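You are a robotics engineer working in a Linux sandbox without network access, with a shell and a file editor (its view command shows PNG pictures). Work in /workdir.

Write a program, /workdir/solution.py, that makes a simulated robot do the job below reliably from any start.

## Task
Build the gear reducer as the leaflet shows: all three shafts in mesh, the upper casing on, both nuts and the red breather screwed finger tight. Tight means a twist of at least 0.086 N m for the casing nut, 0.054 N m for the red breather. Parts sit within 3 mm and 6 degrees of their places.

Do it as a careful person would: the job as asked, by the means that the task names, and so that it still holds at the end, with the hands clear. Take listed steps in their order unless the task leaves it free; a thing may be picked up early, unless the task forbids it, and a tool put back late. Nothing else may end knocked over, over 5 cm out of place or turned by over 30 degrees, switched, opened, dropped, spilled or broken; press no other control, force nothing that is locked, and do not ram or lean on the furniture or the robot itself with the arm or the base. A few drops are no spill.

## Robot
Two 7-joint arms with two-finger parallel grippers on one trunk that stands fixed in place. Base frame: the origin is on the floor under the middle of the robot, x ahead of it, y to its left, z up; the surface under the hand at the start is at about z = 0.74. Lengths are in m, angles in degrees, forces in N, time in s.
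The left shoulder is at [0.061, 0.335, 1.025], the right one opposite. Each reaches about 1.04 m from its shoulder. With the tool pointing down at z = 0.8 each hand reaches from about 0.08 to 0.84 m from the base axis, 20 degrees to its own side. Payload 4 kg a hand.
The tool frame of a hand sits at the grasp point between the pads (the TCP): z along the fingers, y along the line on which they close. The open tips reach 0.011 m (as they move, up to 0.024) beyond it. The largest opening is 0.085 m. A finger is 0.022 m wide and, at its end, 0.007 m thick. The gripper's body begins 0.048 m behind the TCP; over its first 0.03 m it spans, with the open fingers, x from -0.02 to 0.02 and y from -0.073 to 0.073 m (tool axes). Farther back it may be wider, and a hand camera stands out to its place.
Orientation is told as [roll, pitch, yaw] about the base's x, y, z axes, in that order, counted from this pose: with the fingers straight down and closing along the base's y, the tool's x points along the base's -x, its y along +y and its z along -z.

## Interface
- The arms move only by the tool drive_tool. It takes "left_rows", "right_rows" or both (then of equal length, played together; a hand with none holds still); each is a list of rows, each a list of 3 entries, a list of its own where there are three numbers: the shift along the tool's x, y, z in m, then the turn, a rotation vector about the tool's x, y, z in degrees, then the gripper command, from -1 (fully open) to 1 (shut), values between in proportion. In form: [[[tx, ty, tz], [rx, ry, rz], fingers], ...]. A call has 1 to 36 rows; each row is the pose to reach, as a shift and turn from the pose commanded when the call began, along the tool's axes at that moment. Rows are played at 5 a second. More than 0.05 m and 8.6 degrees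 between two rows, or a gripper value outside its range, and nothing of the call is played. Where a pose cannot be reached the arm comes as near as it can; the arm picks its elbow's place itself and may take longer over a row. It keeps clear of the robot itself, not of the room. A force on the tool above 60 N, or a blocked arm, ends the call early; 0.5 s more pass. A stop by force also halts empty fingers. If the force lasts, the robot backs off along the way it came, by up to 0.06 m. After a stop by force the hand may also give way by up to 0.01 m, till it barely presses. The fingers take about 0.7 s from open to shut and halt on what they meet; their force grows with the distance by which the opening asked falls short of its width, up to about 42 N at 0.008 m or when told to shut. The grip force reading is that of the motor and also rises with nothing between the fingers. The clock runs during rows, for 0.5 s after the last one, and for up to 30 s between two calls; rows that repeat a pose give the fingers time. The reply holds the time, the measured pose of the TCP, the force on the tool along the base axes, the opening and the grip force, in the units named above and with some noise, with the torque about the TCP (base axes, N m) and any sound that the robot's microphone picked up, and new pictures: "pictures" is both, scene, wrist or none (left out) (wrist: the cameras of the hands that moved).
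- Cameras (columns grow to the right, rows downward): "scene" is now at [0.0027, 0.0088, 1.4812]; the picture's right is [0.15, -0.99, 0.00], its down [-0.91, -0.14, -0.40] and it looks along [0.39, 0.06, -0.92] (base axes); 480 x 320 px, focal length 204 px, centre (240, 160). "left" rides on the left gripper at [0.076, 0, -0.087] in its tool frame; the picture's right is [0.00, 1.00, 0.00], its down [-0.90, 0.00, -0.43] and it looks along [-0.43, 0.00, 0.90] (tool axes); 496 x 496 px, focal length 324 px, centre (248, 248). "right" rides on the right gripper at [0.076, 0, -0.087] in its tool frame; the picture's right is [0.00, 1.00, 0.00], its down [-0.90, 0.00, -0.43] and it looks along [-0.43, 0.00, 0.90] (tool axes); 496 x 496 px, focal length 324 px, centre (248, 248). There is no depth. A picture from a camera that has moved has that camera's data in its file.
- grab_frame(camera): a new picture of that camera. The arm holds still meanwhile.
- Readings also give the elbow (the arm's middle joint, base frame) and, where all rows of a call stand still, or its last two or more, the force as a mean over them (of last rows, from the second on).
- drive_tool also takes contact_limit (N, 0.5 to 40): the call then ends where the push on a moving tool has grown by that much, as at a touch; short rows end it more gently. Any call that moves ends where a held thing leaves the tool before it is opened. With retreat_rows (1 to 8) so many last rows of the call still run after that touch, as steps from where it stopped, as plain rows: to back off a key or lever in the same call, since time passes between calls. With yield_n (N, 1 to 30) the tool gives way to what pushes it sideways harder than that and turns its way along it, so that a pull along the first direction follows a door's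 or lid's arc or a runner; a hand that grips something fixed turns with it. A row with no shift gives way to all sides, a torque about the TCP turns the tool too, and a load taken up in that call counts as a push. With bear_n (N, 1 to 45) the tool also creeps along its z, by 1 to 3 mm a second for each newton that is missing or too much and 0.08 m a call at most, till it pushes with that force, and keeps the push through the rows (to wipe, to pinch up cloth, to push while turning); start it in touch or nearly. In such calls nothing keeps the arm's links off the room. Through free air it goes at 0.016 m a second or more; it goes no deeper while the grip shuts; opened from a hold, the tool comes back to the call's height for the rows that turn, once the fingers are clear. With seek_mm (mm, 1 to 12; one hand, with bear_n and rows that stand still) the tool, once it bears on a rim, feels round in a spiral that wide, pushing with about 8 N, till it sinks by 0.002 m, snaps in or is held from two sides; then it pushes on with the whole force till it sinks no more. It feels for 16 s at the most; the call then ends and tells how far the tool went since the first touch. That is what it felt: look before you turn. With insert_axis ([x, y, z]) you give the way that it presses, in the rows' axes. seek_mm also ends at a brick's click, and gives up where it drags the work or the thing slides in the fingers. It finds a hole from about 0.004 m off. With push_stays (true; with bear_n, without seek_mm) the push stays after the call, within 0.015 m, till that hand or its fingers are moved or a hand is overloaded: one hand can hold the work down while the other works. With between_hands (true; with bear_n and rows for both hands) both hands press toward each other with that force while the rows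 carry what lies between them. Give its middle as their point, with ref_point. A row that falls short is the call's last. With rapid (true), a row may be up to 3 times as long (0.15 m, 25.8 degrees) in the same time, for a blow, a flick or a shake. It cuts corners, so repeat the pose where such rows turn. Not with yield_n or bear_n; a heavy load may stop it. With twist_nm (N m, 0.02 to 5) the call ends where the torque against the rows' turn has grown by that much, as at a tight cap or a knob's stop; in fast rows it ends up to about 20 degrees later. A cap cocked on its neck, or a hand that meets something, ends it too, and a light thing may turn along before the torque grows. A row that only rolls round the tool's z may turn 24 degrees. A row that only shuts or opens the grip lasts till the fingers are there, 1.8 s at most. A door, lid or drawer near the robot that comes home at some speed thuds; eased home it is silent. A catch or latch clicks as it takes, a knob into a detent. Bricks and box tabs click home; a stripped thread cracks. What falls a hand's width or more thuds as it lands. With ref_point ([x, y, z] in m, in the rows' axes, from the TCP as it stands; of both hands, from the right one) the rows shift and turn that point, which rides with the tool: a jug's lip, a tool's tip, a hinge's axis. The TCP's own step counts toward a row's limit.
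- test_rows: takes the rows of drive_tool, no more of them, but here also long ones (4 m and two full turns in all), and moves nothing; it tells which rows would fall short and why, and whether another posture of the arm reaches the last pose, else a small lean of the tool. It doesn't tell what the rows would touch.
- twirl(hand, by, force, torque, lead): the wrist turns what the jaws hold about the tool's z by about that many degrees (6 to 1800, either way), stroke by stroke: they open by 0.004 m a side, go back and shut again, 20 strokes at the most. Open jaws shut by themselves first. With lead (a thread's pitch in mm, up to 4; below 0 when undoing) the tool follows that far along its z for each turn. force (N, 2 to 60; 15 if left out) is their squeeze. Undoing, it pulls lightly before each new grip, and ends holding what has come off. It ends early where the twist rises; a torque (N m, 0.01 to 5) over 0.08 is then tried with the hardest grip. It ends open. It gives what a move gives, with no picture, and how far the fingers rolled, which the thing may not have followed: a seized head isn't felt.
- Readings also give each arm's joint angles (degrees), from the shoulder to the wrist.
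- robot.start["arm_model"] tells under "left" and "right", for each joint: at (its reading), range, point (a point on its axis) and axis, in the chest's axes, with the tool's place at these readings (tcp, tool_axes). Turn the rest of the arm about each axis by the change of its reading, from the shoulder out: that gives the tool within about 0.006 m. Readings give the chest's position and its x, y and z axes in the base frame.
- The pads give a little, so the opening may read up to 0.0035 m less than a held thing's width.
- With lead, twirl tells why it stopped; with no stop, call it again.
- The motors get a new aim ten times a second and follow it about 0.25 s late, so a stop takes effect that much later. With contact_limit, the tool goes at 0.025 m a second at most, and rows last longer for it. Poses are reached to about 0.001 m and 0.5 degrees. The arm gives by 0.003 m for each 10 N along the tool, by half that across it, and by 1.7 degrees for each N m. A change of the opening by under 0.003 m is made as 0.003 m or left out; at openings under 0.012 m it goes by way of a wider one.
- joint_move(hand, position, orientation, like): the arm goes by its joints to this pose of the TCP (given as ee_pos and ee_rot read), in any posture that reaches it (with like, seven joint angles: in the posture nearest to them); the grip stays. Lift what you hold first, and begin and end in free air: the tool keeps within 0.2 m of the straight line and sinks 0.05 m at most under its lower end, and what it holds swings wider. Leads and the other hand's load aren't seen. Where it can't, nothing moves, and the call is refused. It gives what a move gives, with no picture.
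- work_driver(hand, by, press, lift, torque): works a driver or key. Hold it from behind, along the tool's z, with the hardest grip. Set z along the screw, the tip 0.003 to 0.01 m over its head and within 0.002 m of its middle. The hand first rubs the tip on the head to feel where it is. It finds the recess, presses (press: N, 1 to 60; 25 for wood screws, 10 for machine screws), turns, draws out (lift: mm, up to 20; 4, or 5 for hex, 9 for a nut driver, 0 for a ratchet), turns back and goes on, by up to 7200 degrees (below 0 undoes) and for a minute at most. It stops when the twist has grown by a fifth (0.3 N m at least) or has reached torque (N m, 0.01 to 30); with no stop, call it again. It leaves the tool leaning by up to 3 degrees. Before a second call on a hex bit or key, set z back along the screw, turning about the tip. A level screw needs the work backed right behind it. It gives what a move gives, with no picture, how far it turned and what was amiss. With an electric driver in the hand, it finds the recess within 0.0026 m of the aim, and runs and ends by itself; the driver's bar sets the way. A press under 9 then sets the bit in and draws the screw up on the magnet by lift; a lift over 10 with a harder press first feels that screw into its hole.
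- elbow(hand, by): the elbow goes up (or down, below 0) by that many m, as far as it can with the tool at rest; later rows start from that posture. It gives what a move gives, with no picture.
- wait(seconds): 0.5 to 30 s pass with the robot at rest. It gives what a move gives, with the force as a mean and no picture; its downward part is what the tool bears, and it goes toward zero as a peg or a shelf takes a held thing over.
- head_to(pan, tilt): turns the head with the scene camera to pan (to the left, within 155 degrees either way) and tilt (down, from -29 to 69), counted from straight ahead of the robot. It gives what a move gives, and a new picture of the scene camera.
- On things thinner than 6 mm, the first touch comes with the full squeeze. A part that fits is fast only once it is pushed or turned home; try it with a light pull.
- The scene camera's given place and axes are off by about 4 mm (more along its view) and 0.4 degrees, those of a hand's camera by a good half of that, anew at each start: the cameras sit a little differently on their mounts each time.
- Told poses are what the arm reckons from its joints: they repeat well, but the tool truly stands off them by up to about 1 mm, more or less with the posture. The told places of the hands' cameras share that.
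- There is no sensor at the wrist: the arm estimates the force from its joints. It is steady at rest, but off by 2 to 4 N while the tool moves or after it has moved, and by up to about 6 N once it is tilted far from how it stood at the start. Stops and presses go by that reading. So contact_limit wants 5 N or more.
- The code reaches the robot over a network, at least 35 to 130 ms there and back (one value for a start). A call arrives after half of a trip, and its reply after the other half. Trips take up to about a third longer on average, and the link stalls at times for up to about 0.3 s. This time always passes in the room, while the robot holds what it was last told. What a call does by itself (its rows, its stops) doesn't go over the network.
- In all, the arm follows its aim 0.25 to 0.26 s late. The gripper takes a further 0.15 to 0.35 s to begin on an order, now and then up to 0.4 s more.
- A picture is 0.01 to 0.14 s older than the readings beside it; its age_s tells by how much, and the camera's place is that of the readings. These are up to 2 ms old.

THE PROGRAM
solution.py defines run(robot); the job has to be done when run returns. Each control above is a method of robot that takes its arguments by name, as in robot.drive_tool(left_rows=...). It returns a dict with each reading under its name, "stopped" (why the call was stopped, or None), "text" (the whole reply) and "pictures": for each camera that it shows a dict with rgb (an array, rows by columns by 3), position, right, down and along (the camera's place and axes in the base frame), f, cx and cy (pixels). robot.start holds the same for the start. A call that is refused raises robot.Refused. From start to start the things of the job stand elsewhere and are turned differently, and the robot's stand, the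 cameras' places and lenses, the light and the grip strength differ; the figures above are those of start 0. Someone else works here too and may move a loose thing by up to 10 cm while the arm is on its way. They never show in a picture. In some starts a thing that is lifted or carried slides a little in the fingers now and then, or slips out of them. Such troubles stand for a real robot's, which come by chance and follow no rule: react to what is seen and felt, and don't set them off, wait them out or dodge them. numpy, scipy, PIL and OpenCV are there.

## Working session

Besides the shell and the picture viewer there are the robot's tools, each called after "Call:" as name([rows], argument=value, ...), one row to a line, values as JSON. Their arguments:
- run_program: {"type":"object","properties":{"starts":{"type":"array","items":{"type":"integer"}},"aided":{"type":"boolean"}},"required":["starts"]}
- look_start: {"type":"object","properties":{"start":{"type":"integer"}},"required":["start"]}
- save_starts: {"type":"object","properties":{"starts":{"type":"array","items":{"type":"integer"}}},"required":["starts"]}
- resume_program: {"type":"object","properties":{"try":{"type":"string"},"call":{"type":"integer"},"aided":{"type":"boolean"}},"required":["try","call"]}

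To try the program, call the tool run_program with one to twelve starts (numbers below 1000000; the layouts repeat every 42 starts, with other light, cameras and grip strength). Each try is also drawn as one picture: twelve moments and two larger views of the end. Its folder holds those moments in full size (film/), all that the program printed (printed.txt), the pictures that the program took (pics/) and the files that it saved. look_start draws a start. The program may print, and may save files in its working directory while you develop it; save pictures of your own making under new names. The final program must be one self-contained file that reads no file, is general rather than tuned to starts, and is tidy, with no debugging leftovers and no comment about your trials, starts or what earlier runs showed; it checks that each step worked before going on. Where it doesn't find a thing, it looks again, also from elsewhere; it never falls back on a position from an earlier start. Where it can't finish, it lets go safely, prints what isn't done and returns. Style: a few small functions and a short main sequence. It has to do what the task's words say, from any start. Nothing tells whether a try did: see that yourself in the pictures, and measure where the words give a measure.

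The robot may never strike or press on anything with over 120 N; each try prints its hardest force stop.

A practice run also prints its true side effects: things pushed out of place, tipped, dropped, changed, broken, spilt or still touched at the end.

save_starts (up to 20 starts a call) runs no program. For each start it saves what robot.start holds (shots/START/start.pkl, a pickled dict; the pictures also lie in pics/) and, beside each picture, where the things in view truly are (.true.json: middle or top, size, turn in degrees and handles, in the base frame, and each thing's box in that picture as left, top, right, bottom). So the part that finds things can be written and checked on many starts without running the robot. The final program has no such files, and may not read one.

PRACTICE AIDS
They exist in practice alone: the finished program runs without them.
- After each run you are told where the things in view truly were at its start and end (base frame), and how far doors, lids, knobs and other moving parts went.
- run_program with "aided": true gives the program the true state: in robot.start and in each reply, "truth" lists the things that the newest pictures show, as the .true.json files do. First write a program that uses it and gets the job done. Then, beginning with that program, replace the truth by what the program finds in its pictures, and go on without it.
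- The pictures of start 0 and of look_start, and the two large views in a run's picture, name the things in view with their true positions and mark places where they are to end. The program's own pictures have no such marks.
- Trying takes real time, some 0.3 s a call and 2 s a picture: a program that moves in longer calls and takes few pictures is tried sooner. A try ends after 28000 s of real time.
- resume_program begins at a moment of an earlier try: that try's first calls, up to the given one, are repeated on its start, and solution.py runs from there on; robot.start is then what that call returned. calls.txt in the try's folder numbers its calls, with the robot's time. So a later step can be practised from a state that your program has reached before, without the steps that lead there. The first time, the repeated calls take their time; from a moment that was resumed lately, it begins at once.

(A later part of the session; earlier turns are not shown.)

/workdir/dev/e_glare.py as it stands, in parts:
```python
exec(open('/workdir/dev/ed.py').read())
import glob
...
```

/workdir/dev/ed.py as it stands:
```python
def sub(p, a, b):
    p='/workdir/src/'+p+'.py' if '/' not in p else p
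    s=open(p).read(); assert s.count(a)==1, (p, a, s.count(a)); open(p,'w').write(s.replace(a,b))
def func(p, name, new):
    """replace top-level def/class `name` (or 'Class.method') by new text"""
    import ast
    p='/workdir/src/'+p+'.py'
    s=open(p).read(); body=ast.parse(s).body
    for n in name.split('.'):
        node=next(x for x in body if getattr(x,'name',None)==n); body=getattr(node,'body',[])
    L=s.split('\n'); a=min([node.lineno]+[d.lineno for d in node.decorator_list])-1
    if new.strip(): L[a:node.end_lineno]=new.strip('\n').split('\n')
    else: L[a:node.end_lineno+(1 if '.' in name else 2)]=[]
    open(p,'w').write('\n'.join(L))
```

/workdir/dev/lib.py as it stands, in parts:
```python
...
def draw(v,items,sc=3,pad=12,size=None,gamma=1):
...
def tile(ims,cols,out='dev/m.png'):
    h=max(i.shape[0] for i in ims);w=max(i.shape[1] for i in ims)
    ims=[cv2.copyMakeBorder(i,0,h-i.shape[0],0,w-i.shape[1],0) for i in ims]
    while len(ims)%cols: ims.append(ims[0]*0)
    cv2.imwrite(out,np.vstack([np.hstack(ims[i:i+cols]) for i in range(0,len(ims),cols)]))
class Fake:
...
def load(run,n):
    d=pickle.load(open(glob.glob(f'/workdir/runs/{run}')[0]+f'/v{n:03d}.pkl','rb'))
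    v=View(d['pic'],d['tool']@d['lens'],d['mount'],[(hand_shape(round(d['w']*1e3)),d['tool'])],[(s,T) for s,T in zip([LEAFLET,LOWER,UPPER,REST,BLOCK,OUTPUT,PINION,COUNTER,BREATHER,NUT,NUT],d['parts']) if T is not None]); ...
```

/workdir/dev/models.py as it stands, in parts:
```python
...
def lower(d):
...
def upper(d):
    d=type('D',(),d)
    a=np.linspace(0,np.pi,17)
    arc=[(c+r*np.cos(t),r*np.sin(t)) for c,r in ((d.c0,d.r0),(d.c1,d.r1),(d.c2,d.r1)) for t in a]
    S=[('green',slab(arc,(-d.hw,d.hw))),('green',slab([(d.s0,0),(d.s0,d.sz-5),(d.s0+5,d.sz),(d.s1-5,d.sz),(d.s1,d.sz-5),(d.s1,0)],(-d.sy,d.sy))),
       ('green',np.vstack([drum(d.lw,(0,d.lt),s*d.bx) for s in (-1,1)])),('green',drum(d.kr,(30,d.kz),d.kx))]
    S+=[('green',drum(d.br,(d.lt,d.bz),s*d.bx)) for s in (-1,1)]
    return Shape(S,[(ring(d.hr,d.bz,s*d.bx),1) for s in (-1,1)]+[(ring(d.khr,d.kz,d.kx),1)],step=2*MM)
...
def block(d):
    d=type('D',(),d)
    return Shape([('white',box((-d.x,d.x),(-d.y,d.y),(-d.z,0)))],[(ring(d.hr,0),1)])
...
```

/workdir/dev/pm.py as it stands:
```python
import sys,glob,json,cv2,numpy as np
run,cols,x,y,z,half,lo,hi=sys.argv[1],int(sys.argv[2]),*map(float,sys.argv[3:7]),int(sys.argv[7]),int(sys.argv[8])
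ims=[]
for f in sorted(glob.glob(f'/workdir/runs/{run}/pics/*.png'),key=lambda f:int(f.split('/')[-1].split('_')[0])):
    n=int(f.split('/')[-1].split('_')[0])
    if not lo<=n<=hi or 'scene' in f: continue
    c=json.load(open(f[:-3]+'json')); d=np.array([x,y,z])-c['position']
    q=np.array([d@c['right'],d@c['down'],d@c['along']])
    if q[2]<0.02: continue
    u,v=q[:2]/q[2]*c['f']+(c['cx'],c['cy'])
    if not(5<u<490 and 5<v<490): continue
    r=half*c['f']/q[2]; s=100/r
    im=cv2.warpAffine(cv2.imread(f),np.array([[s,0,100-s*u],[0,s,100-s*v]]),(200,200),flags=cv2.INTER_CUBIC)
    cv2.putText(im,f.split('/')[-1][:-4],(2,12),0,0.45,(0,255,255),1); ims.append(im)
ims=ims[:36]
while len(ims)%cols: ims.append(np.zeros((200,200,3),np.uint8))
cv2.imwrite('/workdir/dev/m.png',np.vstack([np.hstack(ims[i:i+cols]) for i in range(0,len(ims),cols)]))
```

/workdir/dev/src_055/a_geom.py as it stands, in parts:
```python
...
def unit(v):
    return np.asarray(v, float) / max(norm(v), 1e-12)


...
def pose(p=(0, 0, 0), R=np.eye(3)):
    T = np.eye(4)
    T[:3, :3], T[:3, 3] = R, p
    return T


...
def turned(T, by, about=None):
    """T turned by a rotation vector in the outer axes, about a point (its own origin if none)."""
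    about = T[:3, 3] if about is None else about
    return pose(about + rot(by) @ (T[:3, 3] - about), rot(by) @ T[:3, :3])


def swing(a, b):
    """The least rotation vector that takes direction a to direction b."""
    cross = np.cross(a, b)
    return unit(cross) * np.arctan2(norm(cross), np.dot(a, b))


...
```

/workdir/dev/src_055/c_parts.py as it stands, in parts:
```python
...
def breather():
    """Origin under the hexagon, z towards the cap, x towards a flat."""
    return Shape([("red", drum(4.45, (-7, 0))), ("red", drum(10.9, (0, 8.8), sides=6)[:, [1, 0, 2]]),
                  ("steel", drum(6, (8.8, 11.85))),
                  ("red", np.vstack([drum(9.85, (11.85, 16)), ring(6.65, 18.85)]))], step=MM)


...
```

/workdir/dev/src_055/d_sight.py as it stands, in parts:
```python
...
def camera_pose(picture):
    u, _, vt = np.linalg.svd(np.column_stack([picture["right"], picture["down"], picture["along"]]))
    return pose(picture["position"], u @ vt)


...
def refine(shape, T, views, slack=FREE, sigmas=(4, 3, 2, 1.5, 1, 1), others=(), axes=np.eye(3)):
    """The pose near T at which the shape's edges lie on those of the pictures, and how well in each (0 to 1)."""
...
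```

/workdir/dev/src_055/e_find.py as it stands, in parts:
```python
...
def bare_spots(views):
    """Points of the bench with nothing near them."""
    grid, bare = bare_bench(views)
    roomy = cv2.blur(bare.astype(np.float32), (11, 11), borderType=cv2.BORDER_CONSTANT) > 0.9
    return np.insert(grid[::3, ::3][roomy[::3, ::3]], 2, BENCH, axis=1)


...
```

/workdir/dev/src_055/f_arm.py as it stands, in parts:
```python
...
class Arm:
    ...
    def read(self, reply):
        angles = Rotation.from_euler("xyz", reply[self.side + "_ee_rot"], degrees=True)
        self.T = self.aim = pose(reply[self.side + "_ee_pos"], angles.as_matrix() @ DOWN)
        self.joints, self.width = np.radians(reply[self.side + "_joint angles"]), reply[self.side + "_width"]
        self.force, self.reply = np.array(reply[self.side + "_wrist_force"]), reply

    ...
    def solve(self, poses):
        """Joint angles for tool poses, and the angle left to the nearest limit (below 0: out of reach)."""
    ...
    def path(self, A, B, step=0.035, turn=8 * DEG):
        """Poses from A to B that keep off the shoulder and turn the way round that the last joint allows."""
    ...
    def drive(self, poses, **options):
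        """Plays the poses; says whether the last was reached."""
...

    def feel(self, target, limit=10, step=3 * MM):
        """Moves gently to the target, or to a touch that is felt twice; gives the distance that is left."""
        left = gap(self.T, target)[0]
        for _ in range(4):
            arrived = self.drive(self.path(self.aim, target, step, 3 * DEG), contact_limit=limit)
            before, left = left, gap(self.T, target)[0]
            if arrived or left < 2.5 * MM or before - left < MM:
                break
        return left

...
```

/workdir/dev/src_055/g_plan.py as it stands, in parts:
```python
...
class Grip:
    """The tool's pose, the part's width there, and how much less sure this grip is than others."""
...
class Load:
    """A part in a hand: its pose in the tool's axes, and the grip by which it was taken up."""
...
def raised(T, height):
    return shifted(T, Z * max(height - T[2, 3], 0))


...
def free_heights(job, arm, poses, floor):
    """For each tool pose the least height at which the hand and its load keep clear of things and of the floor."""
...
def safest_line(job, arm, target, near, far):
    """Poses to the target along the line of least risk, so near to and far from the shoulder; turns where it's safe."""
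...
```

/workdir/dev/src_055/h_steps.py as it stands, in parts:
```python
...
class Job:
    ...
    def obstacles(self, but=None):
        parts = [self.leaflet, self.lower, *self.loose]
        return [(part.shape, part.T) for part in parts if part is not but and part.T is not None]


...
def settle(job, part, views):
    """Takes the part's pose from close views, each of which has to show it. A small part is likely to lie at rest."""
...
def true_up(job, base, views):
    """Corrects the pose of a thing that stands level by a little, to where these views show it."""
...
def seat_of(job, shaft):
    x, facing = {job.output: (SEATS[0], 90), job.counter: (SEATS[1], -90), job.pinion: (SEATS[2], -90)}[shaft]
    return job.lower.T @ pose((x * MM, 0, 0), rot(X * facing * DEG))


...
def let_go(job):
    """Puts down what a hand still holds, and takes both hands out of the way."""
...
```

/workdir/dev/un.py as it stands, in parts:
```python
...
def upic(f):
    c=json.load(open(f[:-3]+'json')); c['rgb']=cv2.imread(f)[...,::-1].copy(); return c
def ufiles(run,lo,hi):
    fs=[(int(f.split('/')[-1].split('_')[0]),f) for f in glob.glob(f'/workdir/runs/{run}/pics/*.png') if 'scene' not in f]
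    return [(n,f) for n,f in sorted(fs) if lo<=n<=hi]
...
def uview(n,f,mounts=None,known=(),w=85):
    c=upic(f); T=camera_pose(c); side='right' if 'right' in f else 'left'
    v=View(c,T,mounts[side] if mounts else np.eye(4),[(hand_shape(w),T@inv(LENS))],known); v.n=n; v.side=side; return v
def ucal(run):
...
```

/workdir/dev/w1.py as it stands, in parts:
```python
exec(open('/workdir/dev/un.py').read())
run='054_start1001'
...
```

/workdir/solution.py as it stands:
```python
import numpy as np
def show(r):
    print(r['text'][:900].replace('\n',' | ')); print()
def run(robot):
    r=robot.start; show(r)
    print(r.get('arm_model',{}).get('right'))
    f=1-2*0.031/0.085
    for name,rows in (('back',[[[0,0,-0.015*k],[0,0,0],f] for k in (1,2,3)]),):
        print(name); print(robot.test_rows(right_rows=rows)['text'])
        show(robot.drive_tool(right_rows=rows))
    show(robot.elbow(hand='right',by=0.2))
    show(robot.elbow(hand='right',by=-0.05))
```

Call:
resume_program(try="055_start7190", call=524)

```text
start 7190: the program ran to its end; ended at 1238 s after 4 calls; force stops 0; side effects: none; picture: runs/056_start7190/film.png
truly, at the start (base frame, m): output shaft middle [0.592, 0.15, 0.762], turned 102.0 degrees; countershaft middle [0.388, 0.115, 0.772], turned 16.0 degrees; pinion shaft middle [0.575, 0.392, 0.782], turned -95.0 degrees; upper casing middle [0.576, -0.303, 0.764], turned 87.0 degrees; casing nut middle [0.392, 0.039, 0.745], turned 160.0 degrees; casing nut middle [0.36, -0.317, 0.745], turned -119.0 degrees; red breather middle [0.777, -0.204, 0.75], turned 131.0 degrees; plug block middle [0.495, -0.33, 0.746], turned -90.0 degrees; shaft rest middle [0.582, 0.313, 0.758], turned -95.0 degrees
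truly, at the end (base frame, m): output shaft middle [0.545, -0.045, 0.794], turned -90.0 degrees; countershaft middle [0.53, 0.0, 0.794], turned -90.0 degrees; pinion shaft middle [0.517, 0.045, 0.794], turned -90.0 degrees; upper casing middle [0.53, -0.008, 0.818], turned -90.0 degrees; casing nut middle [0.53, 0.092, 0.821], turned -130.0 degrees; red breather middle [0.495, -0.329, 0.758], turned -46.0 degrees; plug block middle [0.495, -0.33, 0.746], turned -90.0 degrees; shaft rest middle [0.582, 0.313, 0.758], turned -95.0 degrees
h
clock: 1236.0 | left_ee_pos: [0.3505, 0.6201, 0.9801] | left_ee_rot: [0.0, 0.2, 90.2] | left_wrist_force: [1.2, -0.4, -0.5] | left_wrist_torque: [0.07, 0.08, -0.04] | left_width: 0.0851 | left_grip_force: 0.0 | left_joint angles: [-36.2, 17.6, 12.0, 98.3, -4.2, 64.6, 139.3] | left_elbow: [0.1609, 0.41, 1.4248] | right_ee_pos: [0.5393, -0.2868, 0.8573] | right_ee_rot: [-0.4, -33.5, -135.1] | right_wrist_force: [-1.5, -0.6, 1.2] | right_wrist_torque: [0.04, -0.1, 0.18] | right_width: 0.0311 | right_grip_force: 0.0 | right_joint angles: [-9.3, 74.6, -74.1, 61.5, -114.1, -117.3, 175.3] | right_elbow: [0.4568, -0.405, 1.143] | right joints allow a turn about the tool's z of: [360.0, 0.0] | chest position: [0.0, 0.0001, 1.0248] | chest axes: [[1.0, 0.0, 0.0], [0.0, 1.0, 0.0], [0.0, 0.0, 1.0]] | head pan, tilt: [0.0, 50.1]

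clock: 1236.9 | left_ee_pos: [0.3504, 0.6202, 0.9801] | left_ee_rot: [0.0, 0.2, 90.2] | left_wrist_force: [1.1, -0.5, -0.5] | left_wrist_torque: [0.09, 0.06, -0.04] | left_width: 0.0848 | left_grip_force: 0.1 | left_joint angles: [-36.2, 17.6, 12.0, 98.3, -4.2, 64.6, 139.3] | left_elbow: [0.1611, 0.411, 1.4249] | right_ee_pos: [0.5393, -0.2867, 0.8575] | right_ee_rot: [-0.3, -33.6, -135.1] | right_wrist_force: [-1.7, -0.7, 1.4] | right_wrist_torque: [0.06, -0.12, 0.18] | right_width: 0.0311 | right_grip_force: 0.1 | right_joint angles: [-9.2, 74.6, -74.0, 61.4, -114.1, -117.4, 175.4] | right_elbow: [0.4569, -0.404, 1.1429] | right hand out of reach, approached as far as the arm can: row 1 | chest position: [0.0, 0.0001, 1.0248] | chest axes: [[1.0, 0.0, 0.0], [0.0, 1.0, 0.0], [0.0, 0.0, 1.0]] | head pan, tilt: [0.0, 50.1]

clock: 1237.7 | left_ee_pos: [0.3504, 0.6201, 0.9801] | left_ee_rot: [0.0, 0.2, 90.2] | left_wrist_force: [1.1, -0.6, -0.5] | left_wrist_torque: [0.1, 0.07, -0.04] | left_width: 0.0848 | left_grip_force: 0.0 | left_joint angles: [-36.2, 17.6, 12.0, 98.3, -4.2, 64.6, 139.3] | left_elbow: [0.1611, 0.411, 1.4249] | right_ee_pos: [0.5393, -0.2867, 0.8575] | right_ee_rot: [-0.3, -33.6, -135.1] | right_wrist_force: [-1.7, -0.7, 1.4] | right_wrist_torque: [0.07, -0.12, 0.18] | right_width: 0.0311 | right_grip_force: 0.0 | right_joint angles: [-9.2, 74.5, -74.0, 61.4, -114.1, -117.4, 175.4] | right_elbow: [0.4569, -0.404, 1.1429] | right hand out of reach, approached as far as the arm can: row 1 | chest position: [0.0, 0.0001, 1.0248] | chest axes: [[1.0, 0.0, 0.0], [0.0, 1.0, 0.0], [0.0, 0.0, 1.0]] | head pan, tilt: [0.0, 50.1]
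```

```bash
cd /workdir && cp dev/final_candidate_055.py solution.py; sed 's/left_[a-z_ ]*: [^|]*| //g' runs/056_start7190/printed.txt; python3 - <<'E'
import pickle
s=pickle.load(open('/workdir/shots/0/start.pkl','rb'))
print(s['arm_model']['right']['range'])
import json,glob
for n in (551,554,557,560,564,570,573):
    c=json.load(open(f'/workdir/runs/055_start7190/pics/{n}_right.json')); print(n,c['position'],c['along'])
E
```

```text
clock: 1234.9 | right_ee_pos: [0.5217, -0.3042, 0.8205] | right_ee_rot: [-0.3, -33.6, -135.2] | right_wrist_force: [-1.8, -0.5, 1.6] | right_wrist_torque: [0.07, -0.23, 0.04] | right_width: 0.0311 | right_grip_force: 0.1 | right_joint angles: [-11.1, 71.4, -62.7, 69.0, -121.1, -106.5, 175.7] | right_elbow: [0.4482, -0.4151, 1.165] | right joints allow a turn about the tool's z of: [360.0, 0.0] | chest position: [0.0, 0.0001, 1.0248] | chest axes: [[1.0, 0.0, 0.0], [0.0, 1.0, 0.0], [0.0, 0.0, 1.0]] | head pan, tilt: [0.0, 50.1]

{'at': [-17.14, 33.19, -59.29, 78.44, 28.31, 83.86, 139.17], 'range': [[-175.0, 175.0], [-126.0, 126.0], [-175.0, 175.0], [2.0, 145.0], [-175.0, 175.0], [-117.0, 117.0], [-175.0, 175.0]], 'point': [[0.06, -0.33, -0.1284], [0.0584, -0.3351, 0.0], [0.1666, -0.3752, 0.1761], [0.2732, -0.4046, 0.3551], [0.4268, -0.2649, 0.336], [0.5064, -0.1959, 0.3247], [0.5065, -0.1959, 0.1573]], 'axis': [[0.0, 0.0, 1.0], [0.2946, 0.9556, 0.0], [-0.5231, 0.1613, -0.8369], [-0.5371, 0.7001, 0.4706], [-0.7532, -0.6492, 0.1062], [-0.653, 0.7574, -0.001], [-0.0013, 0.0002, 1.0]], 'slides': [False, False, False, False, False, False, False], 'tcp': [0.5067, -0.1959, 0.0152], 'tool_axes': [[-1.0, 0.001, -0.0013], [0.001, 1.0, -0.0002], [0.0013, -0.0002, -1.0]]}
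back
every row is in reach
clock: 1236.0 | right_ee_pos: [0.5393, -0.2868, 0.8573] | right_ee_rot: [-0.4, -33.5, -135.1] | right_wrist_force: [-1.5, -0.6, 1.2] | right_wrist_torque: [0.04, -0.1, 0.18] | right_width: 0.0311 | right_grip_force: 0.0 | right_joint angles: [-9.3, 74.6, -74.1, 61.5, -114.1, -117.3, 175.3] | right_elbow: [0.4568, -0.405, 1.143] | right joints allow a turn about the tool's z of: [360.0, 0.0] | chest position: [0.0, 0.0001, 1.0248] | chest axes: [[1.0, 0.0, 0.0], [0.0, 1.0, 0.0], [0.0, 0.0, 1.0]] | head pan, tilt: [0.0, 50.1]

clock: 1236.9 | right_ee_pos: [0.5393, -0.2867, 0.8575] | right_ee_rot: [-0.3, -33.6, -135.1] | right_wrist_force: [-1.7, -0.7, 1.4] | right_wrist_torque: [0.06, -0.12, 0.18] | right_width: 0.0311 | right_grip_force: 0.1 | right_joint angles: [-9.2, 74.6, -74.0, 61.4, -114.1, -117.4, 175.4] | right_elbow: [0.4569, -0.404, 1.1429] | right hand out of reach, approached as far as the arm can: row 1 | chest position: [0.0, 0.0001, 1.0248] | chest axes: [[1.0, 0.0, 0.0], [0.0, 1.0, 0.0], [0.0, 0.0, 1.0]] | head pan, tilt: [0.0, 50.1]

clock: 1237.7 | right_ee_pos: [0.5393, -0.2867, 0.8575] | right_ee_rot: [-0.3, -33.6, -135.1] | right_wrist_force: [-1.7, -0.7, 1.4] | right_wrist_torque: [0.07, -0.12, 0.18] | right_width: 0.0311 | right_grip_force: 0.0 | right_joint angles: [-9.2, 74.5, -74.0, 61.4, -114.1, -117.4, 175.4] | right_elbow: [0.4569, -0.404, 1.1429] | right hand out of reach, approached as far as the arm can: row 1 | chest position: [0.0, 0.0001, 1.0248] | chest axes: [[1.0, 0.0, 0.0], [0.0, 1.0, 0.0], [0.0, 0.0, 1.0]] | head pan, tilt: [0.0, 50.1]

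[[-175.0, 175.0], [-126.0, 126.0], [-175.0, 175.0], [2.0, 145.0], [-175.0, 175.0], [-117.0, 117.0], [-175.0, 175.0]]
551 [0.4938, -0.363, 0.9496] [0.0022, 0.1653, -0.9863]
554 [0.4939, -0.2603, 0.9405] [0.0023, -0.3442, -0.9389]
557 [0.6538, -0.2676, 0.9669] [0.003, 0.1686, -0.9857]
560 [0.6541, -0.1602, 0.9374] [0.0028, -0.3481, -0.9374]
564 [0.5723, -0.1958, 0.9037] [0.4245, -0.1792, -0.8875]
570 [0.6049, -0.2093, 0.8895] [0.4245, -0.1796, -0.8874]
573 [0.5833, -0.243, 0.8367] [-0.6042, -0.5983, -0.5263]
```

Call:
save_starts(starts=[7190])

```text
shots/7190: start.pkl, pics/000_scene.true.json, pics/000_right.true.json, pics/000_left.true.json
```

```bash
cd /workdir && python3 - <<'E'
import glob,re
for d in sorted(glob.glob('runs/04[0-9]*')+glob.glob('runs/05[0-2]*')):
    try: L=open(d+'/log.txt').read().split('\n')
    except: continue
    prev={'l':1,'r':1}; lo=999; short=0
    for i,l in enumerate(L):
        m=re.search(r' q\[([^\]]*)\]',l)
        if not m: continue
        q=[float(x) for x in m.group(1).split()]; s=l.split()[2]
        if q[5]<0<=prev[s]: print(d[5:],'FLIP',l[:60],q, '|', next((x[:40] for x in L[i+1:i+3] if x.startswith('#')),''))
        prev[s]=q[5]
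E
grep -l "fell short" runs/04*/printed.txt runs/05*/printed.txt; grep -n "def park" -A32 src/g_plan.py; cat dev/build.py
```

```text
040_start135 FLIP 333 917.0 r D 17 p[530.5 -368.4 798.3] r[0.1 -44.8 20.9] F[- [-69.0, 78.0, -74.0, 135.0, -43.0, -44.0, -69.0] | 
040_start136 FLIP 791 1622.9 r D 18 p[455.0 -256.4 805.3] r[0.2 -36.9 -19.1] F [66.0, 45.0, 50.0, 144.0, 11.0, -22.0, 116.0] | 
048_start173 FLIP 303 551.4 l D 36 p[476.5 135.2 790.5] r[0.2 44.8 59.9] F[2.1 [2.0, 55.0, 2.0, 90.0, 137.0, -69.0, -32.0] | # carry  [0.7s]
049_start176 FLIP 373 1012.5 r D 27 p[479.0 -278.3 800.5] r[17.3 -5.4 -104.6]  [27.0, 32.0, 14.0, 124.0, -155.0, -13.0, -144.0] | 
049_start177 FLIP 941 2055.1 r D 17 p[530.2 -368.1 798.9] r[0.3 -44.9 20.6] F[ [-69.0, 79.0, -74.0, 135.0, -43.0, -45.0, -69.0] | 
runs/043_start150/printed.txt
runs/049_start176/printed.txt
runs/055_start7190/printed.txt
208:def park(job, arm):
209-    """Takes the hand out of the way, to its own side."""
210-    home = pose((0.35, 0.62 * arm.sign, 0.98), downward(arm.sign * 90 * DEG))
211-    if gap(arm.T, home)[0] > 0.02:
212-        try:
213-            arm.go(*way_over(job, arm, home))
214-        except Failed:
215-            if arm.joints[3] < 15 * DEG:
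216-                arm.go(shifted(arm.T, unit(arm.pivots[0] - arm.T[:3, 3]) * 0.1 + Z * 0.05))
217-            if arm.T[2, 3] < 0.93:
218-                raise
219-    usual = arm.solve([home])[0][0]
220-    if gap(arm.T, home)[0] > 0.02 or abs(arm.joints - usual).max() > 60 * DEG:
221-        arm.read(job.robot.joint_move(hand=arm.side, position=home[:3, 3].tolist(),
222-                                      orientation=[0, 0, 90 * arm.sign], like=(usual / DEG).tolist()))
223-
224-
225-def take_turn(job, arm):
226-    """Parks the other arm, and this one too if its shoulder has twisted far or its wrist has flipped over."""
227-    for other in job.arms:
228-        if other is not arm or abs(arm.joints[2]) > 80 * DEG or arm.joints[5] < 0:
229-            park(job, other)
230-
231-
232-def look(job, arm, point, distance, yaw, pitch):
233-    """A view of a point with the hand at this yaw and pitch (degrees) or as near as it gets, in a list; or none."""
234-    across = np.cross(unit((point - arm.pivots[0]) * (1, 1, 0)), Z)
235-    changes = itertools.product((0, 8, -8, 16, -16, 24, 32, 40), (0, 45, -45, 90, -90, 135, -135), (0, 0.02, 0.08))
236-    stands = [arm.facing(point, rot(across * lean * DEG) @ downward((yaw + turn) * DEG) @ rot(Y * pitch * DEG),
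237-                         distance + more)
238-              for lean, turn, more in sorted(changes, key=lambda change: np.abs(change) @ (1, 0.33, 250))]
239-    stands = (stand for stand, room in zip(stands, arm.solve(stands)[1])
240-              if room > 10 * DEG and clearance(hand_at(stand, OPEN), job.obstacles(), BENCH + 0.06) > 0.02)
import sys,glob,re
parts=sorted(glob.glob('/workdir/src/*.py'))+sys.argv[1:]
text='\n\n'.join(open(f).read().strip('\n')+'\n' for f in parts)
if not sys.argv[1:]:
    text=re.sub(r'^ +note\(.*\)\n','',text,flags=re.M)
    assert 'note(' not in text and '_p(' not in text
open('/workdir/solution.py','w').write(text)
```

```bash
cd /workdir && cat > dev/w5.py <<'E'
exec(open('/workdir/dev/un.py').read())
run='055_start7190'
T,mounts,leaf,V=ucal(run)
job=Job(Fake(7190)); arm=job.arms[1]
job.leaflet.T,job.lower.T,job.upper.T=leaf,T,T
job.block.T=pose((0.495,-0.33,0.7515),rot(Z*-90*DEG)); job.rest.T=pose((0.582,0.313,0.74),rot(Z*-95*DEG))
job.spots=bare_spots(V[:18])
tool=lambda n: camera_pose(upic(f'/workdir/runs/{run}/pics/{n}_right.png'))@inv(arm.lens)
A,B=tool(570),tool(573); print(A.round(3),B.round(3))
q,room=arm.solve([A,B]); print((q/DEG).round(),room/DEG)
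arm.T=arm.aim=A; arm.joints=q[0]; arm.width=0.02; arm.opening=0
arm.load=Load(job.breather,inv(B)@pose((0.495,-0.33,0.7745)),Grip(A,0.02))
print('best_plan check',(arm.solve(arm.path(raised(A,0.85),raised(B,0.85),0.05,15*DEG))[0][:,5]/DEG).round())
for line in [safest_line(job,arm,B,*b) for b in ((0.31, 0.72), (0.37, 0.72), (0.37, 0.62))]+[[A,*arm.path(A,B,0.02)]]:
    h=maximum_filter1d(free_heights(job,arm,line,BENCH),3); way=[pose((*T[:2,3],z),T[:3,:3]) for T,z in zip(line,h)]
    q,room=arm.solve(way); print((q[:,5]/DEG).round().astype(int).tolist(),round(room.min()/DEG))
    print('   ',[(round(T[0,3],2),round(T[1,3],2)) for T in way[::3]].__repr__().replace('np.float64',''))
E
python3 dev/w5.py
```

```text
[[ 0.553 -0.391  0.736  0.627]
 [-0.237 -0.92  -0.311 -0.218]
 [ 0.799 -0.002 -0.602  0.777]
 [ 0.     0.     0.     1.   ]] [[ 0.599  0.703 -0.384  0.504]
 [ 0.591 -0.712 -0.38  -0.32 ]
 [-0.54   0.    -0.842  0.805]
 [ 0.     0.     0.     1.   ]]
[[  13.   58.  -26.  115.  119.   66. -156.]
 [  13.   54.    1.   77.   17.   78.   25.]] [18.65288294 39.11078415]
best_plan check [50. 38. 32. 37. 44. 52. 60. 68. 75. 83.]
[66, 61, 56, 50, 43, 33, 23, 26, 30, 35, 39, 44, 49, 53, 57, 62, 67, 71, 75, 79, 83, 85, 83, 81, 78] 11
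    [((0.63), (-0.22)), ((0.62), (-0.22)), ((0.61), (-0.23)), ((0.6), (-0.23)), ((0.59), (-0.24)), ((0.58), (-0.25)), ((0.56), (-0.25)), ((0.53), (-0.27)), ((0.5), (-0.32))]
[66, 61, 56, 50, 43, 33, 23, 26, 30, 35, 39, 44, 49, 53, 57, 62, 67, 71, 75, 79, 83, 85, 83, 81, 78] 11
    [((0.63), (-0.22)), ((0.62), (-0.22)), ((0.61), (-0.23)), ((0.6), (-0.23)), ((0.59), (-0.24)), ((0.58), (-0.25)), ((0.56), (-0.25)), ((0.53), (-0.27)), ((0.5), (-0.32))]
[66, 61, 56, 50, 43, 33, 23, 26, 30, 35, 39, 44, 49, 53, 57, 62, 67, 71, 75, 79, 83, 85, 83, 81, 78] 11
    [((0.63), (-0.22)), ((0.62), (-0.22)), ((0.61), (-0.23)), ((0.6), (-0.23)), ((0.59), (-0.24)), ((0.58), (-0.25)), ((0.56), (-0.25)), ((0.53), (-0.27)), ((0.5), (-0.32))]
[66, 61, 55, 49, 42, 32, 23, 26, 31, 36, 40, 45, 51, 56, 61, 66, 70, 74, 79] 11
    [((0.63), (-0.22)), ((0.61), (-0.24)), ((0.59), (-0.25)), ((0.57), (-0.27)), ((0.55), (-0.29)), ((0.52), (-0.3)), ((0.5), (-0.32))]
```

```bash
cd /workdir && cat > dev/e_swing.py <<'E'
exec(open('/workdir/dev/ed.py').read())
sub('f_arm','''    def feel(self''','''    def swing_up(self, height):
        """Lifts the hand by turning the whole arm about its shoulder, which no limit of the wrist can stop."""
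        shoulder, out = self.pivots[1], self.T[:3, 3] - self.pivots[1]
        turn = np.arcsin((height - shoulder[2]) / norm(out)) - np.arcsin(unit(out)[2])
        axis = unit(np.cross(out, Z))
        self.drive([turned(self.T, axis * angle, shoulder) for angle in np.linspace(0, turn, 24)], contact_limit=15)

    def feel(self''')
sub('g_plan','''            if arm.T[2, 3] < 0.93:
                raise
''','''            if arm.T[2, 3] < 0.93:
                arm.swing_up(home[2, 3])
            if arm.T[2, 3] < 0.93:
                raise
''')
E
python3 dev/e_swing.py && cat > dev/probe_park.py <<'E'
import pickle
class _P:
    def __init__(s, r): s.r = r; s.start = pickle.load(open('/workdir/shots/7190/start.pkl','rb')); s.Refused = r.Refused
    def __getattr__(s, name):
        fn = getattr(s.r, name)
        def w(**k):
            r = fn(**k)
            if name != 'test_rows': print(name, r['right_ee_pos'], r['right_ee_rot'], r['right_joint angles'], r['right_wrist_force'], r['stopped'], 'short' if 'out of reach' in r['text'] else '')
            return r
        return w
def note(*a): pass
def _p(T): return ''
def run(robot):
    now = robot.start
    job = Job(_P(robot))
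    for a in job.arms: a.read(now)
    job.arms[1].opening = 0.031
    job.lower.T = job.upper.T = pose((0.53, -0.008, 0.794), rot(Z * -90 * DEG))
    job.block.T = job.breather.T = pose((0.495, -0.33, 0.7515), rot(Z * -90 * DEG))
    for _ in range(3):
        try:
            let_go(job); print('parked'); break
        except (Failed, robot.Refused) as e: print('!!', e)
E
python3 dev/build.py dev/probe_park.py
```

```text
(no output)
```

Call:
resume_program(try="055_start7190", call=524)

```text
start 7190: the program ran to its end; ended at 1259 s after 10 calls; force stops 0; side effects: none; picture: runs/058_start7190/film.png
truly, at the start (base frame, m): output shaft middle [0.592, 0.15, 0.762], turned 102.0 degrees; countershaft middle [0.388, 0.115, 0.772], turned 16.0 degrees; pinion shaft middle [0.575, 0.392, 0.782], turned -95.0 degrees; upper casing middle [0.576, -0.303, 0.764], turned 87.0 degrees; casing nut middle [0.392, 0.039, 0.745], turned 160.0 degrees; casing nut middle [0.36, -0.317, 0.745], turned -119.0 degrees; red breather middle [0.777, -0.204, 0.75], turned 131.0 degrees; plug block middle [0.495, -0.33, 0.746], turned -90.0 degrees; shaft rest middle [0.582, 0.313, 0.758], turned -95.0 degrees
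truly, at the end (base frame, m): upper casing middle [0.53, -0.008, 0.818], turned -90.0 degrees; red breather middle [0.495, -0.329, 0.758], turned -46.0 degrees; plug block middle [0.495, -0.33, 0.746], turned -90.0 degrees; shaft rest middle [0.582, 0.313, 0.758], turned -95.0 degrees
wait [0.5215, -0.3035, 0.82] [-0.3, -33.6, -135.1] [-11.0, 71.4, -62.7, 68.9, -121.1, -106.5, 175.7] [-1.4, -0.9, 1.1] None 
drive_tool [0.4874, -0.3649, 0.8712] [-4.3, -26.4, -125.5] [-27.7, 75.8, -89.8, 84.2, -110.1, -117.4, 175.4] [-0.1, -0.5, 1.0] None short
elbow [0.4874, -0.3648, 0.8713] [-4.3, -26.5, -125.5] [-27.7, 75.8, -89.8, 84.1, -110.1, -117.4, 175.4] [-0.1, -0.6, 1.0] None short
drive_tool [0.4864, -0.3649, 0.8709] [-4.6, -26.6, -125.7] [-27.7, 75.7, -89.6, 84.0, -110.4, -117.4, 175.3] [-0.5, -0.5, 0.4] None short
elbow [0.4865, -0.3648, 0.8708] [-4.6, -26.6, -125.7] [-27.7, 75.7, -89.6, 83.9, -110.4, -117.5, 175.3] [-0.5, -0.5, 0.5] None short
drive_tool [0.4874, -0.3636, 0.8704] [-4.6, -26.6, -125.3] [-27.5, 75.7, -89.5, 83.8, -110.3, -117.4, 175.7] [-0.9, -1.2, 1.1] None short
elbow [0.4874, -0.3637, 0.8705] [-4.6, -26.6, -125.3] [-27.4, 75.7, -89.4, 83.8, -110.3, -117.4, 175.7] [-1.1, -1.2, 1.1] None short
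drive_tool [0.5115, -0.3653, 0.9803] [8.2, -18.6, -130.2] [-29.8, 63.1, -96.1, 84.2, -110.1, -117.5, 175.4] [-0.9, -1.3, -1.9] None 
joint_move [0.3496, -0.62, 0.9798] [0.1, 0.0, -89.8] [-38.8, 17.4, 8.6, 98.6, -3.0, 64.2, 138.5] [-0.3, 0.8, 0.0] None 
wait [0.3498, -0.6199, 0.9797] [0.1, 0.0, -89.8] [-38.7, 17.4, 8.6, 98.6, -2.9, 64.2, 138.4] [-0.3, 0.8, -0.1] None 
parked
```

```bash
cd /workdir && cat runs/057_start7190/printed.txt
```

```text
cat: runs/057_start7190/printed.txt: No such file or directory
```

```bash
cd /workdir && python3 dev/build.py && python3 dev/pm.py 055_start7010 9 0.43 0.10 0.80 0.075 150 520; cp dev/m.png dev/m2.png; grep -n "wait" runs/055_start7010/calls.txt | tr '\n' ' '; echo; grep -n "wait\|twirl" runs/055_start7541/calls.txt | tr '\n' ' '; python3 dev/pm.py 055_start7541 9 0.344 -0.216 0.745 0.05 230 420; cp dev/m.png dev/m1.png;  python3 dev/pm.py 055_start7541 9 0.318 -0.027 0.745 0.05 230 420
```

```text
158:158 283.5 s wait 160:160 288.9 s wait 239:239 397.9 s wait 244:244 408.6 s wait 331:331 554.0 s wait 333:333 559.2 s wait 520:520 1013.5 s wait 524:524 1022.2 s wait 677:677 1433.6 s wait 681:681 1442.0 s wait 849:849 1880.7 s wait 851:851 1886.4 s wait 
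237:237 447.5 s wait 241:241 458.3 s wait 327:327 650.2 s twirl 330:330 697.8 s twirl 333:333 745.6 s twirl 336:336 774.1 s twirl 339:339 787.6 s twirl 376:376 898.4 s twirl 379:379 945.3 s twirl 382:382 992.2 s twirl 385:385 1021.3 s twirl 388:388 1035.3 s twirl 456:456 1207.0 s twirl 459:459 1254.5 s twirl 462:462 1283.7 s twirl 465:465 1297.4 s twirl 474:474 1311.6 s wait 476:476 1317.5 s wait 
```

View /workdir/dev/m2.png

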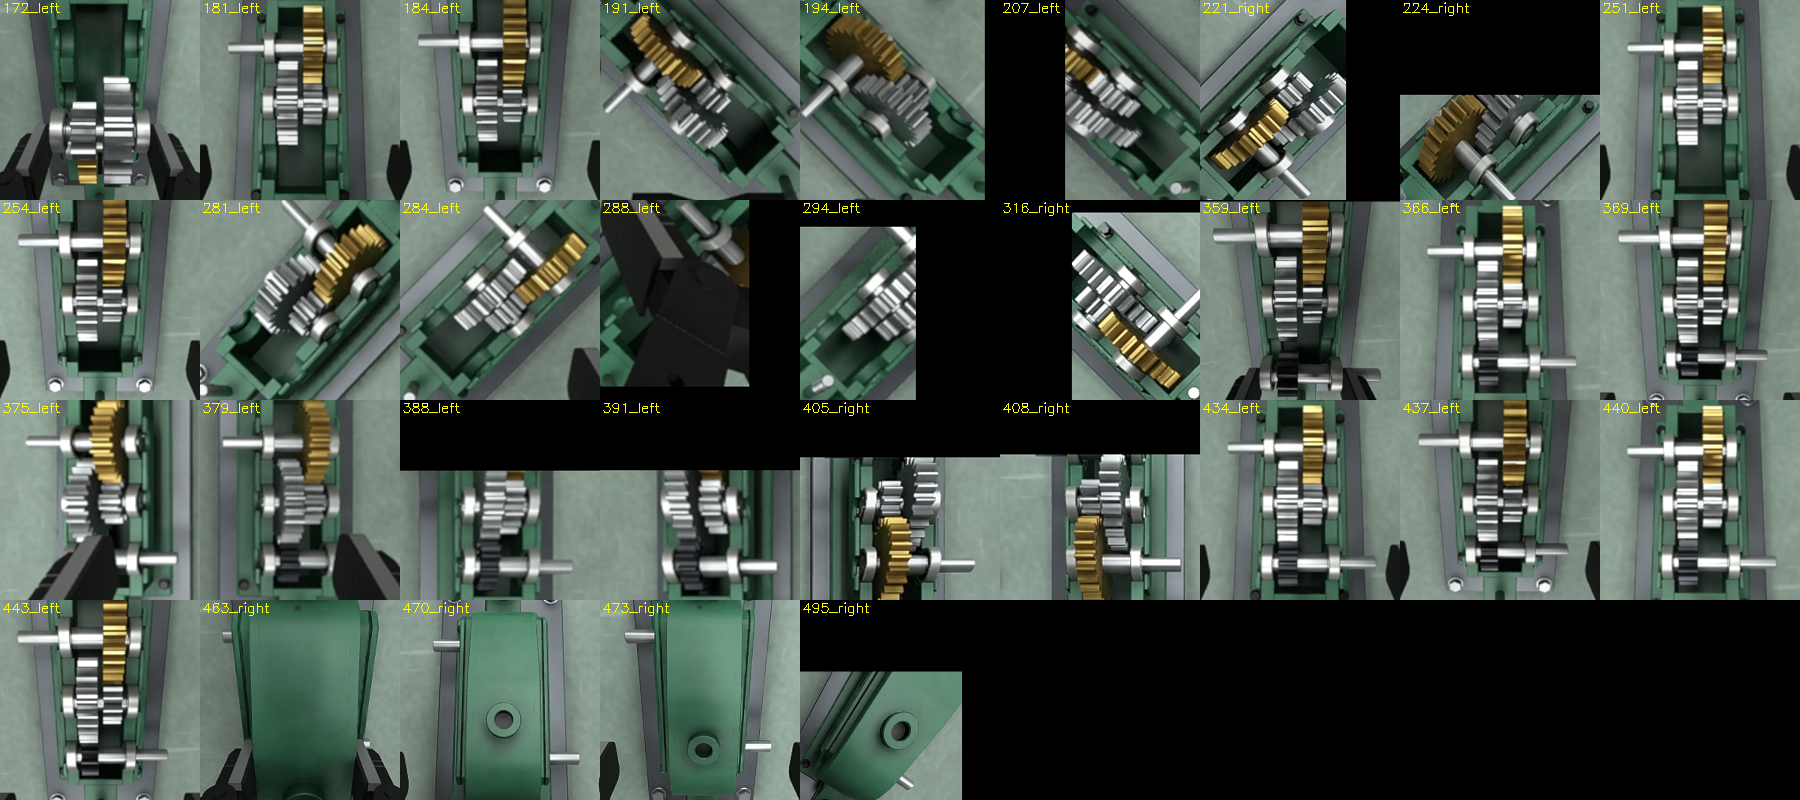

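View /workdir/dev/m1.png

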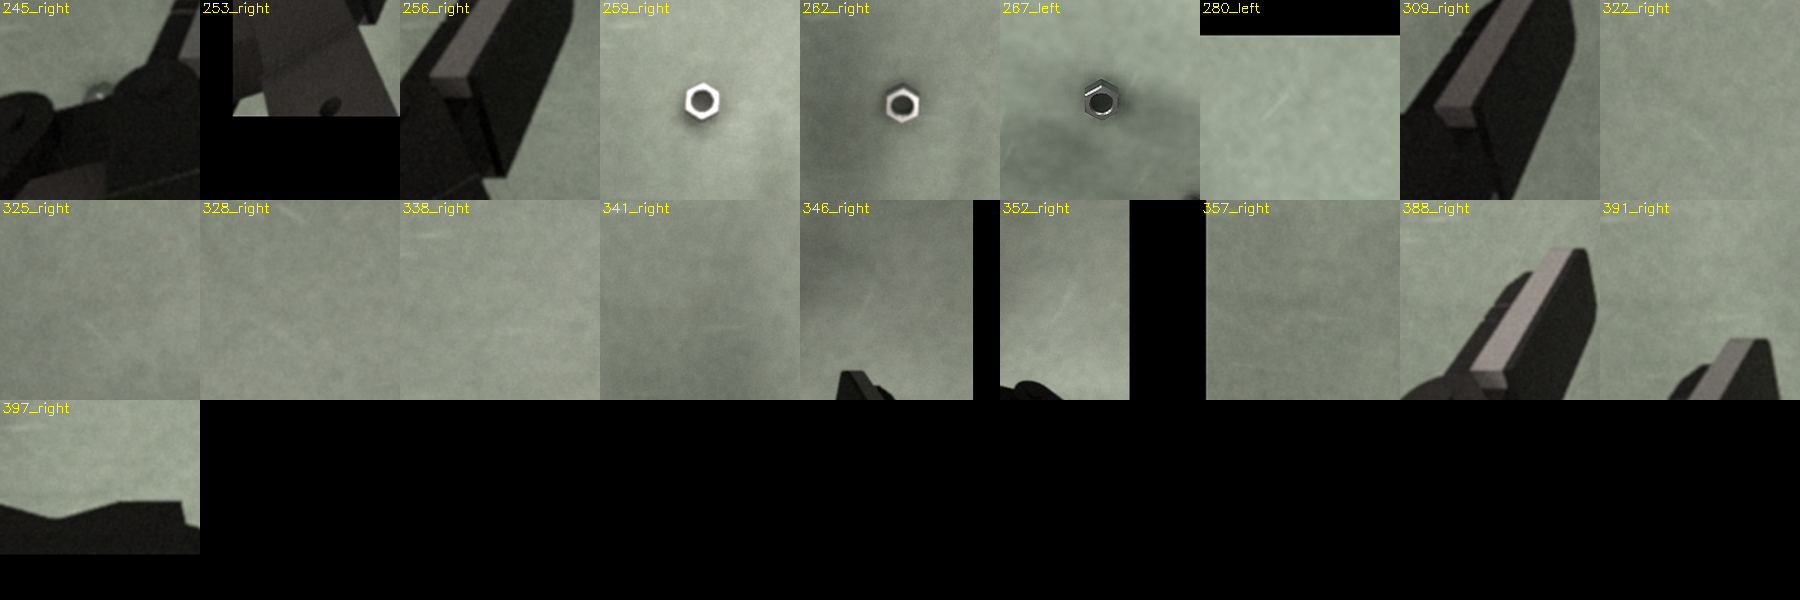

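View /workdir/dev/m.png

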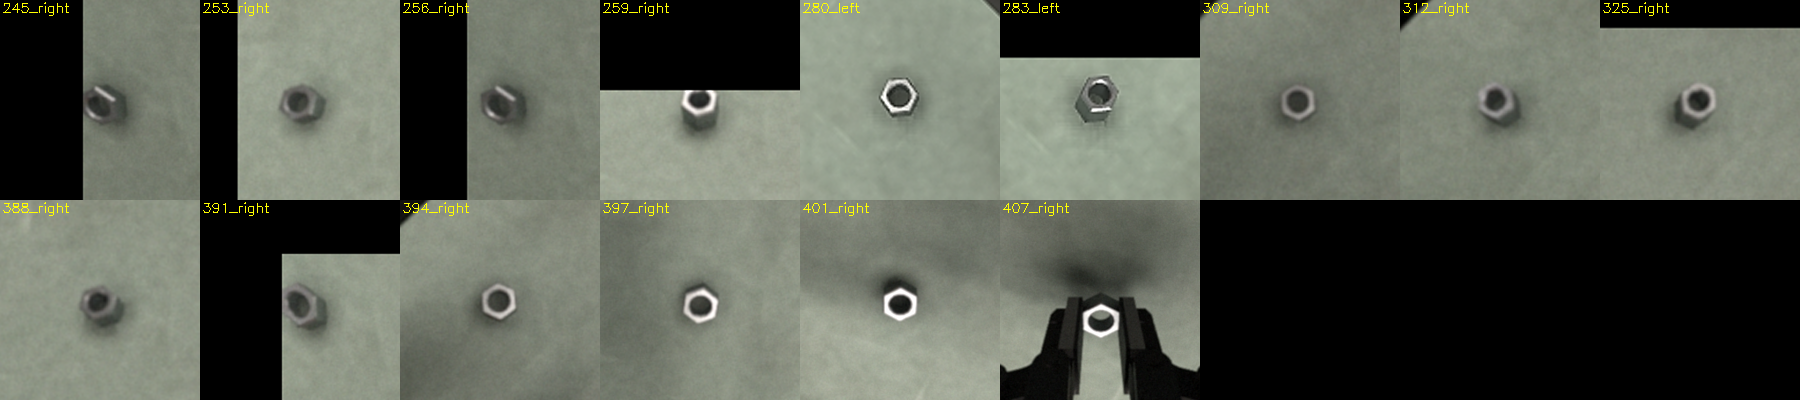

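```bash
cd /workdir && cat > dev/w6.py <<'E'
exec(open('/workdir/dev/un.py').read())
run='055_start7010'
T,mounts,leaf,V=ucal(run)
print(T[:3,3].round(4))
job=Job(Fake(7190)); job.leaflet.T,job.lower.T=leaf,T; job.lower.anchor=T
F=dict(ufiles(run,1,10**6)); ims=[]
for pair in ((181,184),(251,254),(366,369),(434,437),(440,443)):
    views=[uview(n,F[n],mounts) for n in pair]
    job.output.T=seat_of(job,job.output); job.counter.T=seat_of(job,job.counter); job.pinion.T=seat_of(job,job.pinion) if pair[0]>300 else None
    true_up(job,job.lower,views); print(pair,'casing',((job.lower.T-T)[:3,3]*1e3).round(1))
    for sh in (job.output,job.counter):
        S=seat_of(job,sh)
        for spin in np.arange(0,sh.period,5*DEG):
            U,s=refine(sh.shape,S@pose(R=rot(Z*spin)),views,FREE,FINE,job.obstacles(sh))
            print('    ',sh.name,round(spin/DEG),((U-S)[:3,3]*1e3).round(1),round(norm(swing(U[:3,2],S[:3,2]))/DEG,1),round(np.arctan2(*(inv(S)@U)[1::-1,0])/DEG,1),s.round(2))
        settle(job,sh,views)
    ims+=[draw(v,[(OUTPUT,job.output.T),(COUNTER,job.counter.T)],size=440) for v in views]
tile(ims[:6],3)
E
python3 dev/w6.py
```

```text
[0.4301 0.0924 0.794 ]
(181, 184) casing [-0.3  0.2  0.3]
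     output shaft 0 [0.2 0.1 0.1] 0.4 -0.6 [0.6  0.59]
     output shaft 5 [ 0.2 -0.2 -0.2] 0.5 2.8 [0.52 0.52]
     output shaft 10 [0.2 0.4 0.1] 0.4 11.2 [0.55 0.56]
     countershaft 0 [0.2 0.2 0.7] 0.5 1.5 [0.54 0.44]
     countershaft 5 [ 0.2 -0.1  0.9] 0.5 6.4 [0.59 0.45]
     countershaft 10 [ 0.2 -0.   0.3] 0.5 7.1 [0.57 0.47]
     countershaft 15 [ 0.2 -0.1  1.7] 0.5 17.4 [0.57 0.43]
     countershaft 20 [0.2 0.  1. ] 0.4 21.4 [0.61 0.45]
     countershaft 25 [0.2 0.1 0.4] 0.4 22.1 [0.59 0.47]
(251, 254) casing [-0.2  0.1  0.3]
     output shaft 0 [0.2 0.1 0.2] 0.5 -0.8 [0.58 0.59]
     output shaft 5 [ 0.2 -0.1 -0.1] 0.6 2.9 [0.55 0.51]
     output shaft 10 [0.2 0.4 0.1] 0.5 10.9 [0.54 0.55]
     countershaft 0 [0.1 0.3 0.7] 0.2 1.7 [0.53 0.45]
     countershaft 5 [ 0.1 -0.   1.2] 0.2 6.4 [0.57 0.45]
     countershaft 10 [ 0.1 -0.1  1.1] 0.3 8.3 [0.54 0.46]
     countershaft 15 [ 0.1 -0.   1.8] 0.3 17.6 [0.57 0.44]
     countershaft 20 [0.1 0.  1.5] 0.2 21.3 [0.6  0.46]
     countershaft 25 [0.1 0.1 1.3] 0.2 23.6 [0.57 0.48]
(366, 369) casing [-0.3  0.   0.4]
     output shaft 0 [ 0.2 -0.2  0.5] 0.4 1.5 [0.57 0.65]
     output shaft 5 [ 0.2 -0.3  0.5] 0.5 3.6 [0.53 0.58]
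     output shaft 10 [0.2 0.  0.6] 0.5 13.4 [0.57 0.56]
     countershaft 0 [ 0.  -0.2 -0.7] 0.5 -1.4 [0.56 0.49]
     countershaft 5 [-0.   0.1  0.8] 0.5 7.3 [0.58 0.58]
     countershaft 10 [-0.   0.3  1.4] 0.4 8.8 [0.54 0.58]
     countershaft 15 [-0.  -0.8 -1.2] 0.4 14.7 [0.53 0.52]
     countershaft 20 [-0.  -0.   0.9] 0.4 21.8 [0.61 0.59]
     countershaft 25 [-0.   0.2  1.2] 0.4 23.2 [0.57 0.62]
(434, 437) casing [-0.2  0.1  0.3]
     output shaft 0 [ 0.2 -0.1  0.4] 0.6 1.2 [0.6  0.58]
     output shaft 5 [ 0.2 -0.1  0.4] 0.7 3.4 [0.56 0.55]
     output shaft 10 [0.2 0.2 0.3] 0.7 11.3 [0.54 0.53]
     countershaft 0 [-0.1  0.5  0.3] 0.3 2.3 [0.52 0.49]
     countershaft 5 [-0.1 -0.   1.1] 0.2 7.1 [0.6  0.51]
     countershaft 10 [-0.1 -0.2  0.2] 0.2 7.2 [0.59 0.52]
     countershaft 15 [-0.1 -0.1  1.6] 0.3 17.3 [0.55 0.49]
     countershaft 20 [-0.1 -0.1  1.5] 0.2 21.5 [0.6  0.51]
     countershaft 25 [-0.1  0.   0.3] 0.2 22.6 [0.62 0.54]
(440, 443) casing [-0.2 -0.   0.4]
     output shaft 0 [ 0.2 -0.1  0.4] 0.4 1.5 [0.58 0.65]
     output shaft 5 [ 0.2 -0.   1. ] 0.5 3.8 [0.53 0.58]
     output shaft 10 [0.2 0.1 0.5] 0.5 12.7 [0.56 0.53]
     countershaft 0 [-0.  -0.8 -1.9] 0.6 -0.6 [0.54 0.5 ]
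     countershaft 5 [-0.   0.3  0.8] 0.4 7.9 [0.57 0.58]
     countershaft 10 [-0.1  0.4  1.2] 0.4 8.5 [0.54 0.58]
     countershaft 15 [-0.  -0.7 -0.7] 0.5 14.7 [0.53 0.52]
     countershaft 20 [-0.   0.1  1. ] 0.4 22.1 [0.61 0.59]
     countershaft 25 [-0.1  0.2  1.1] 0.4 23.0 [0.59 0.61]
```

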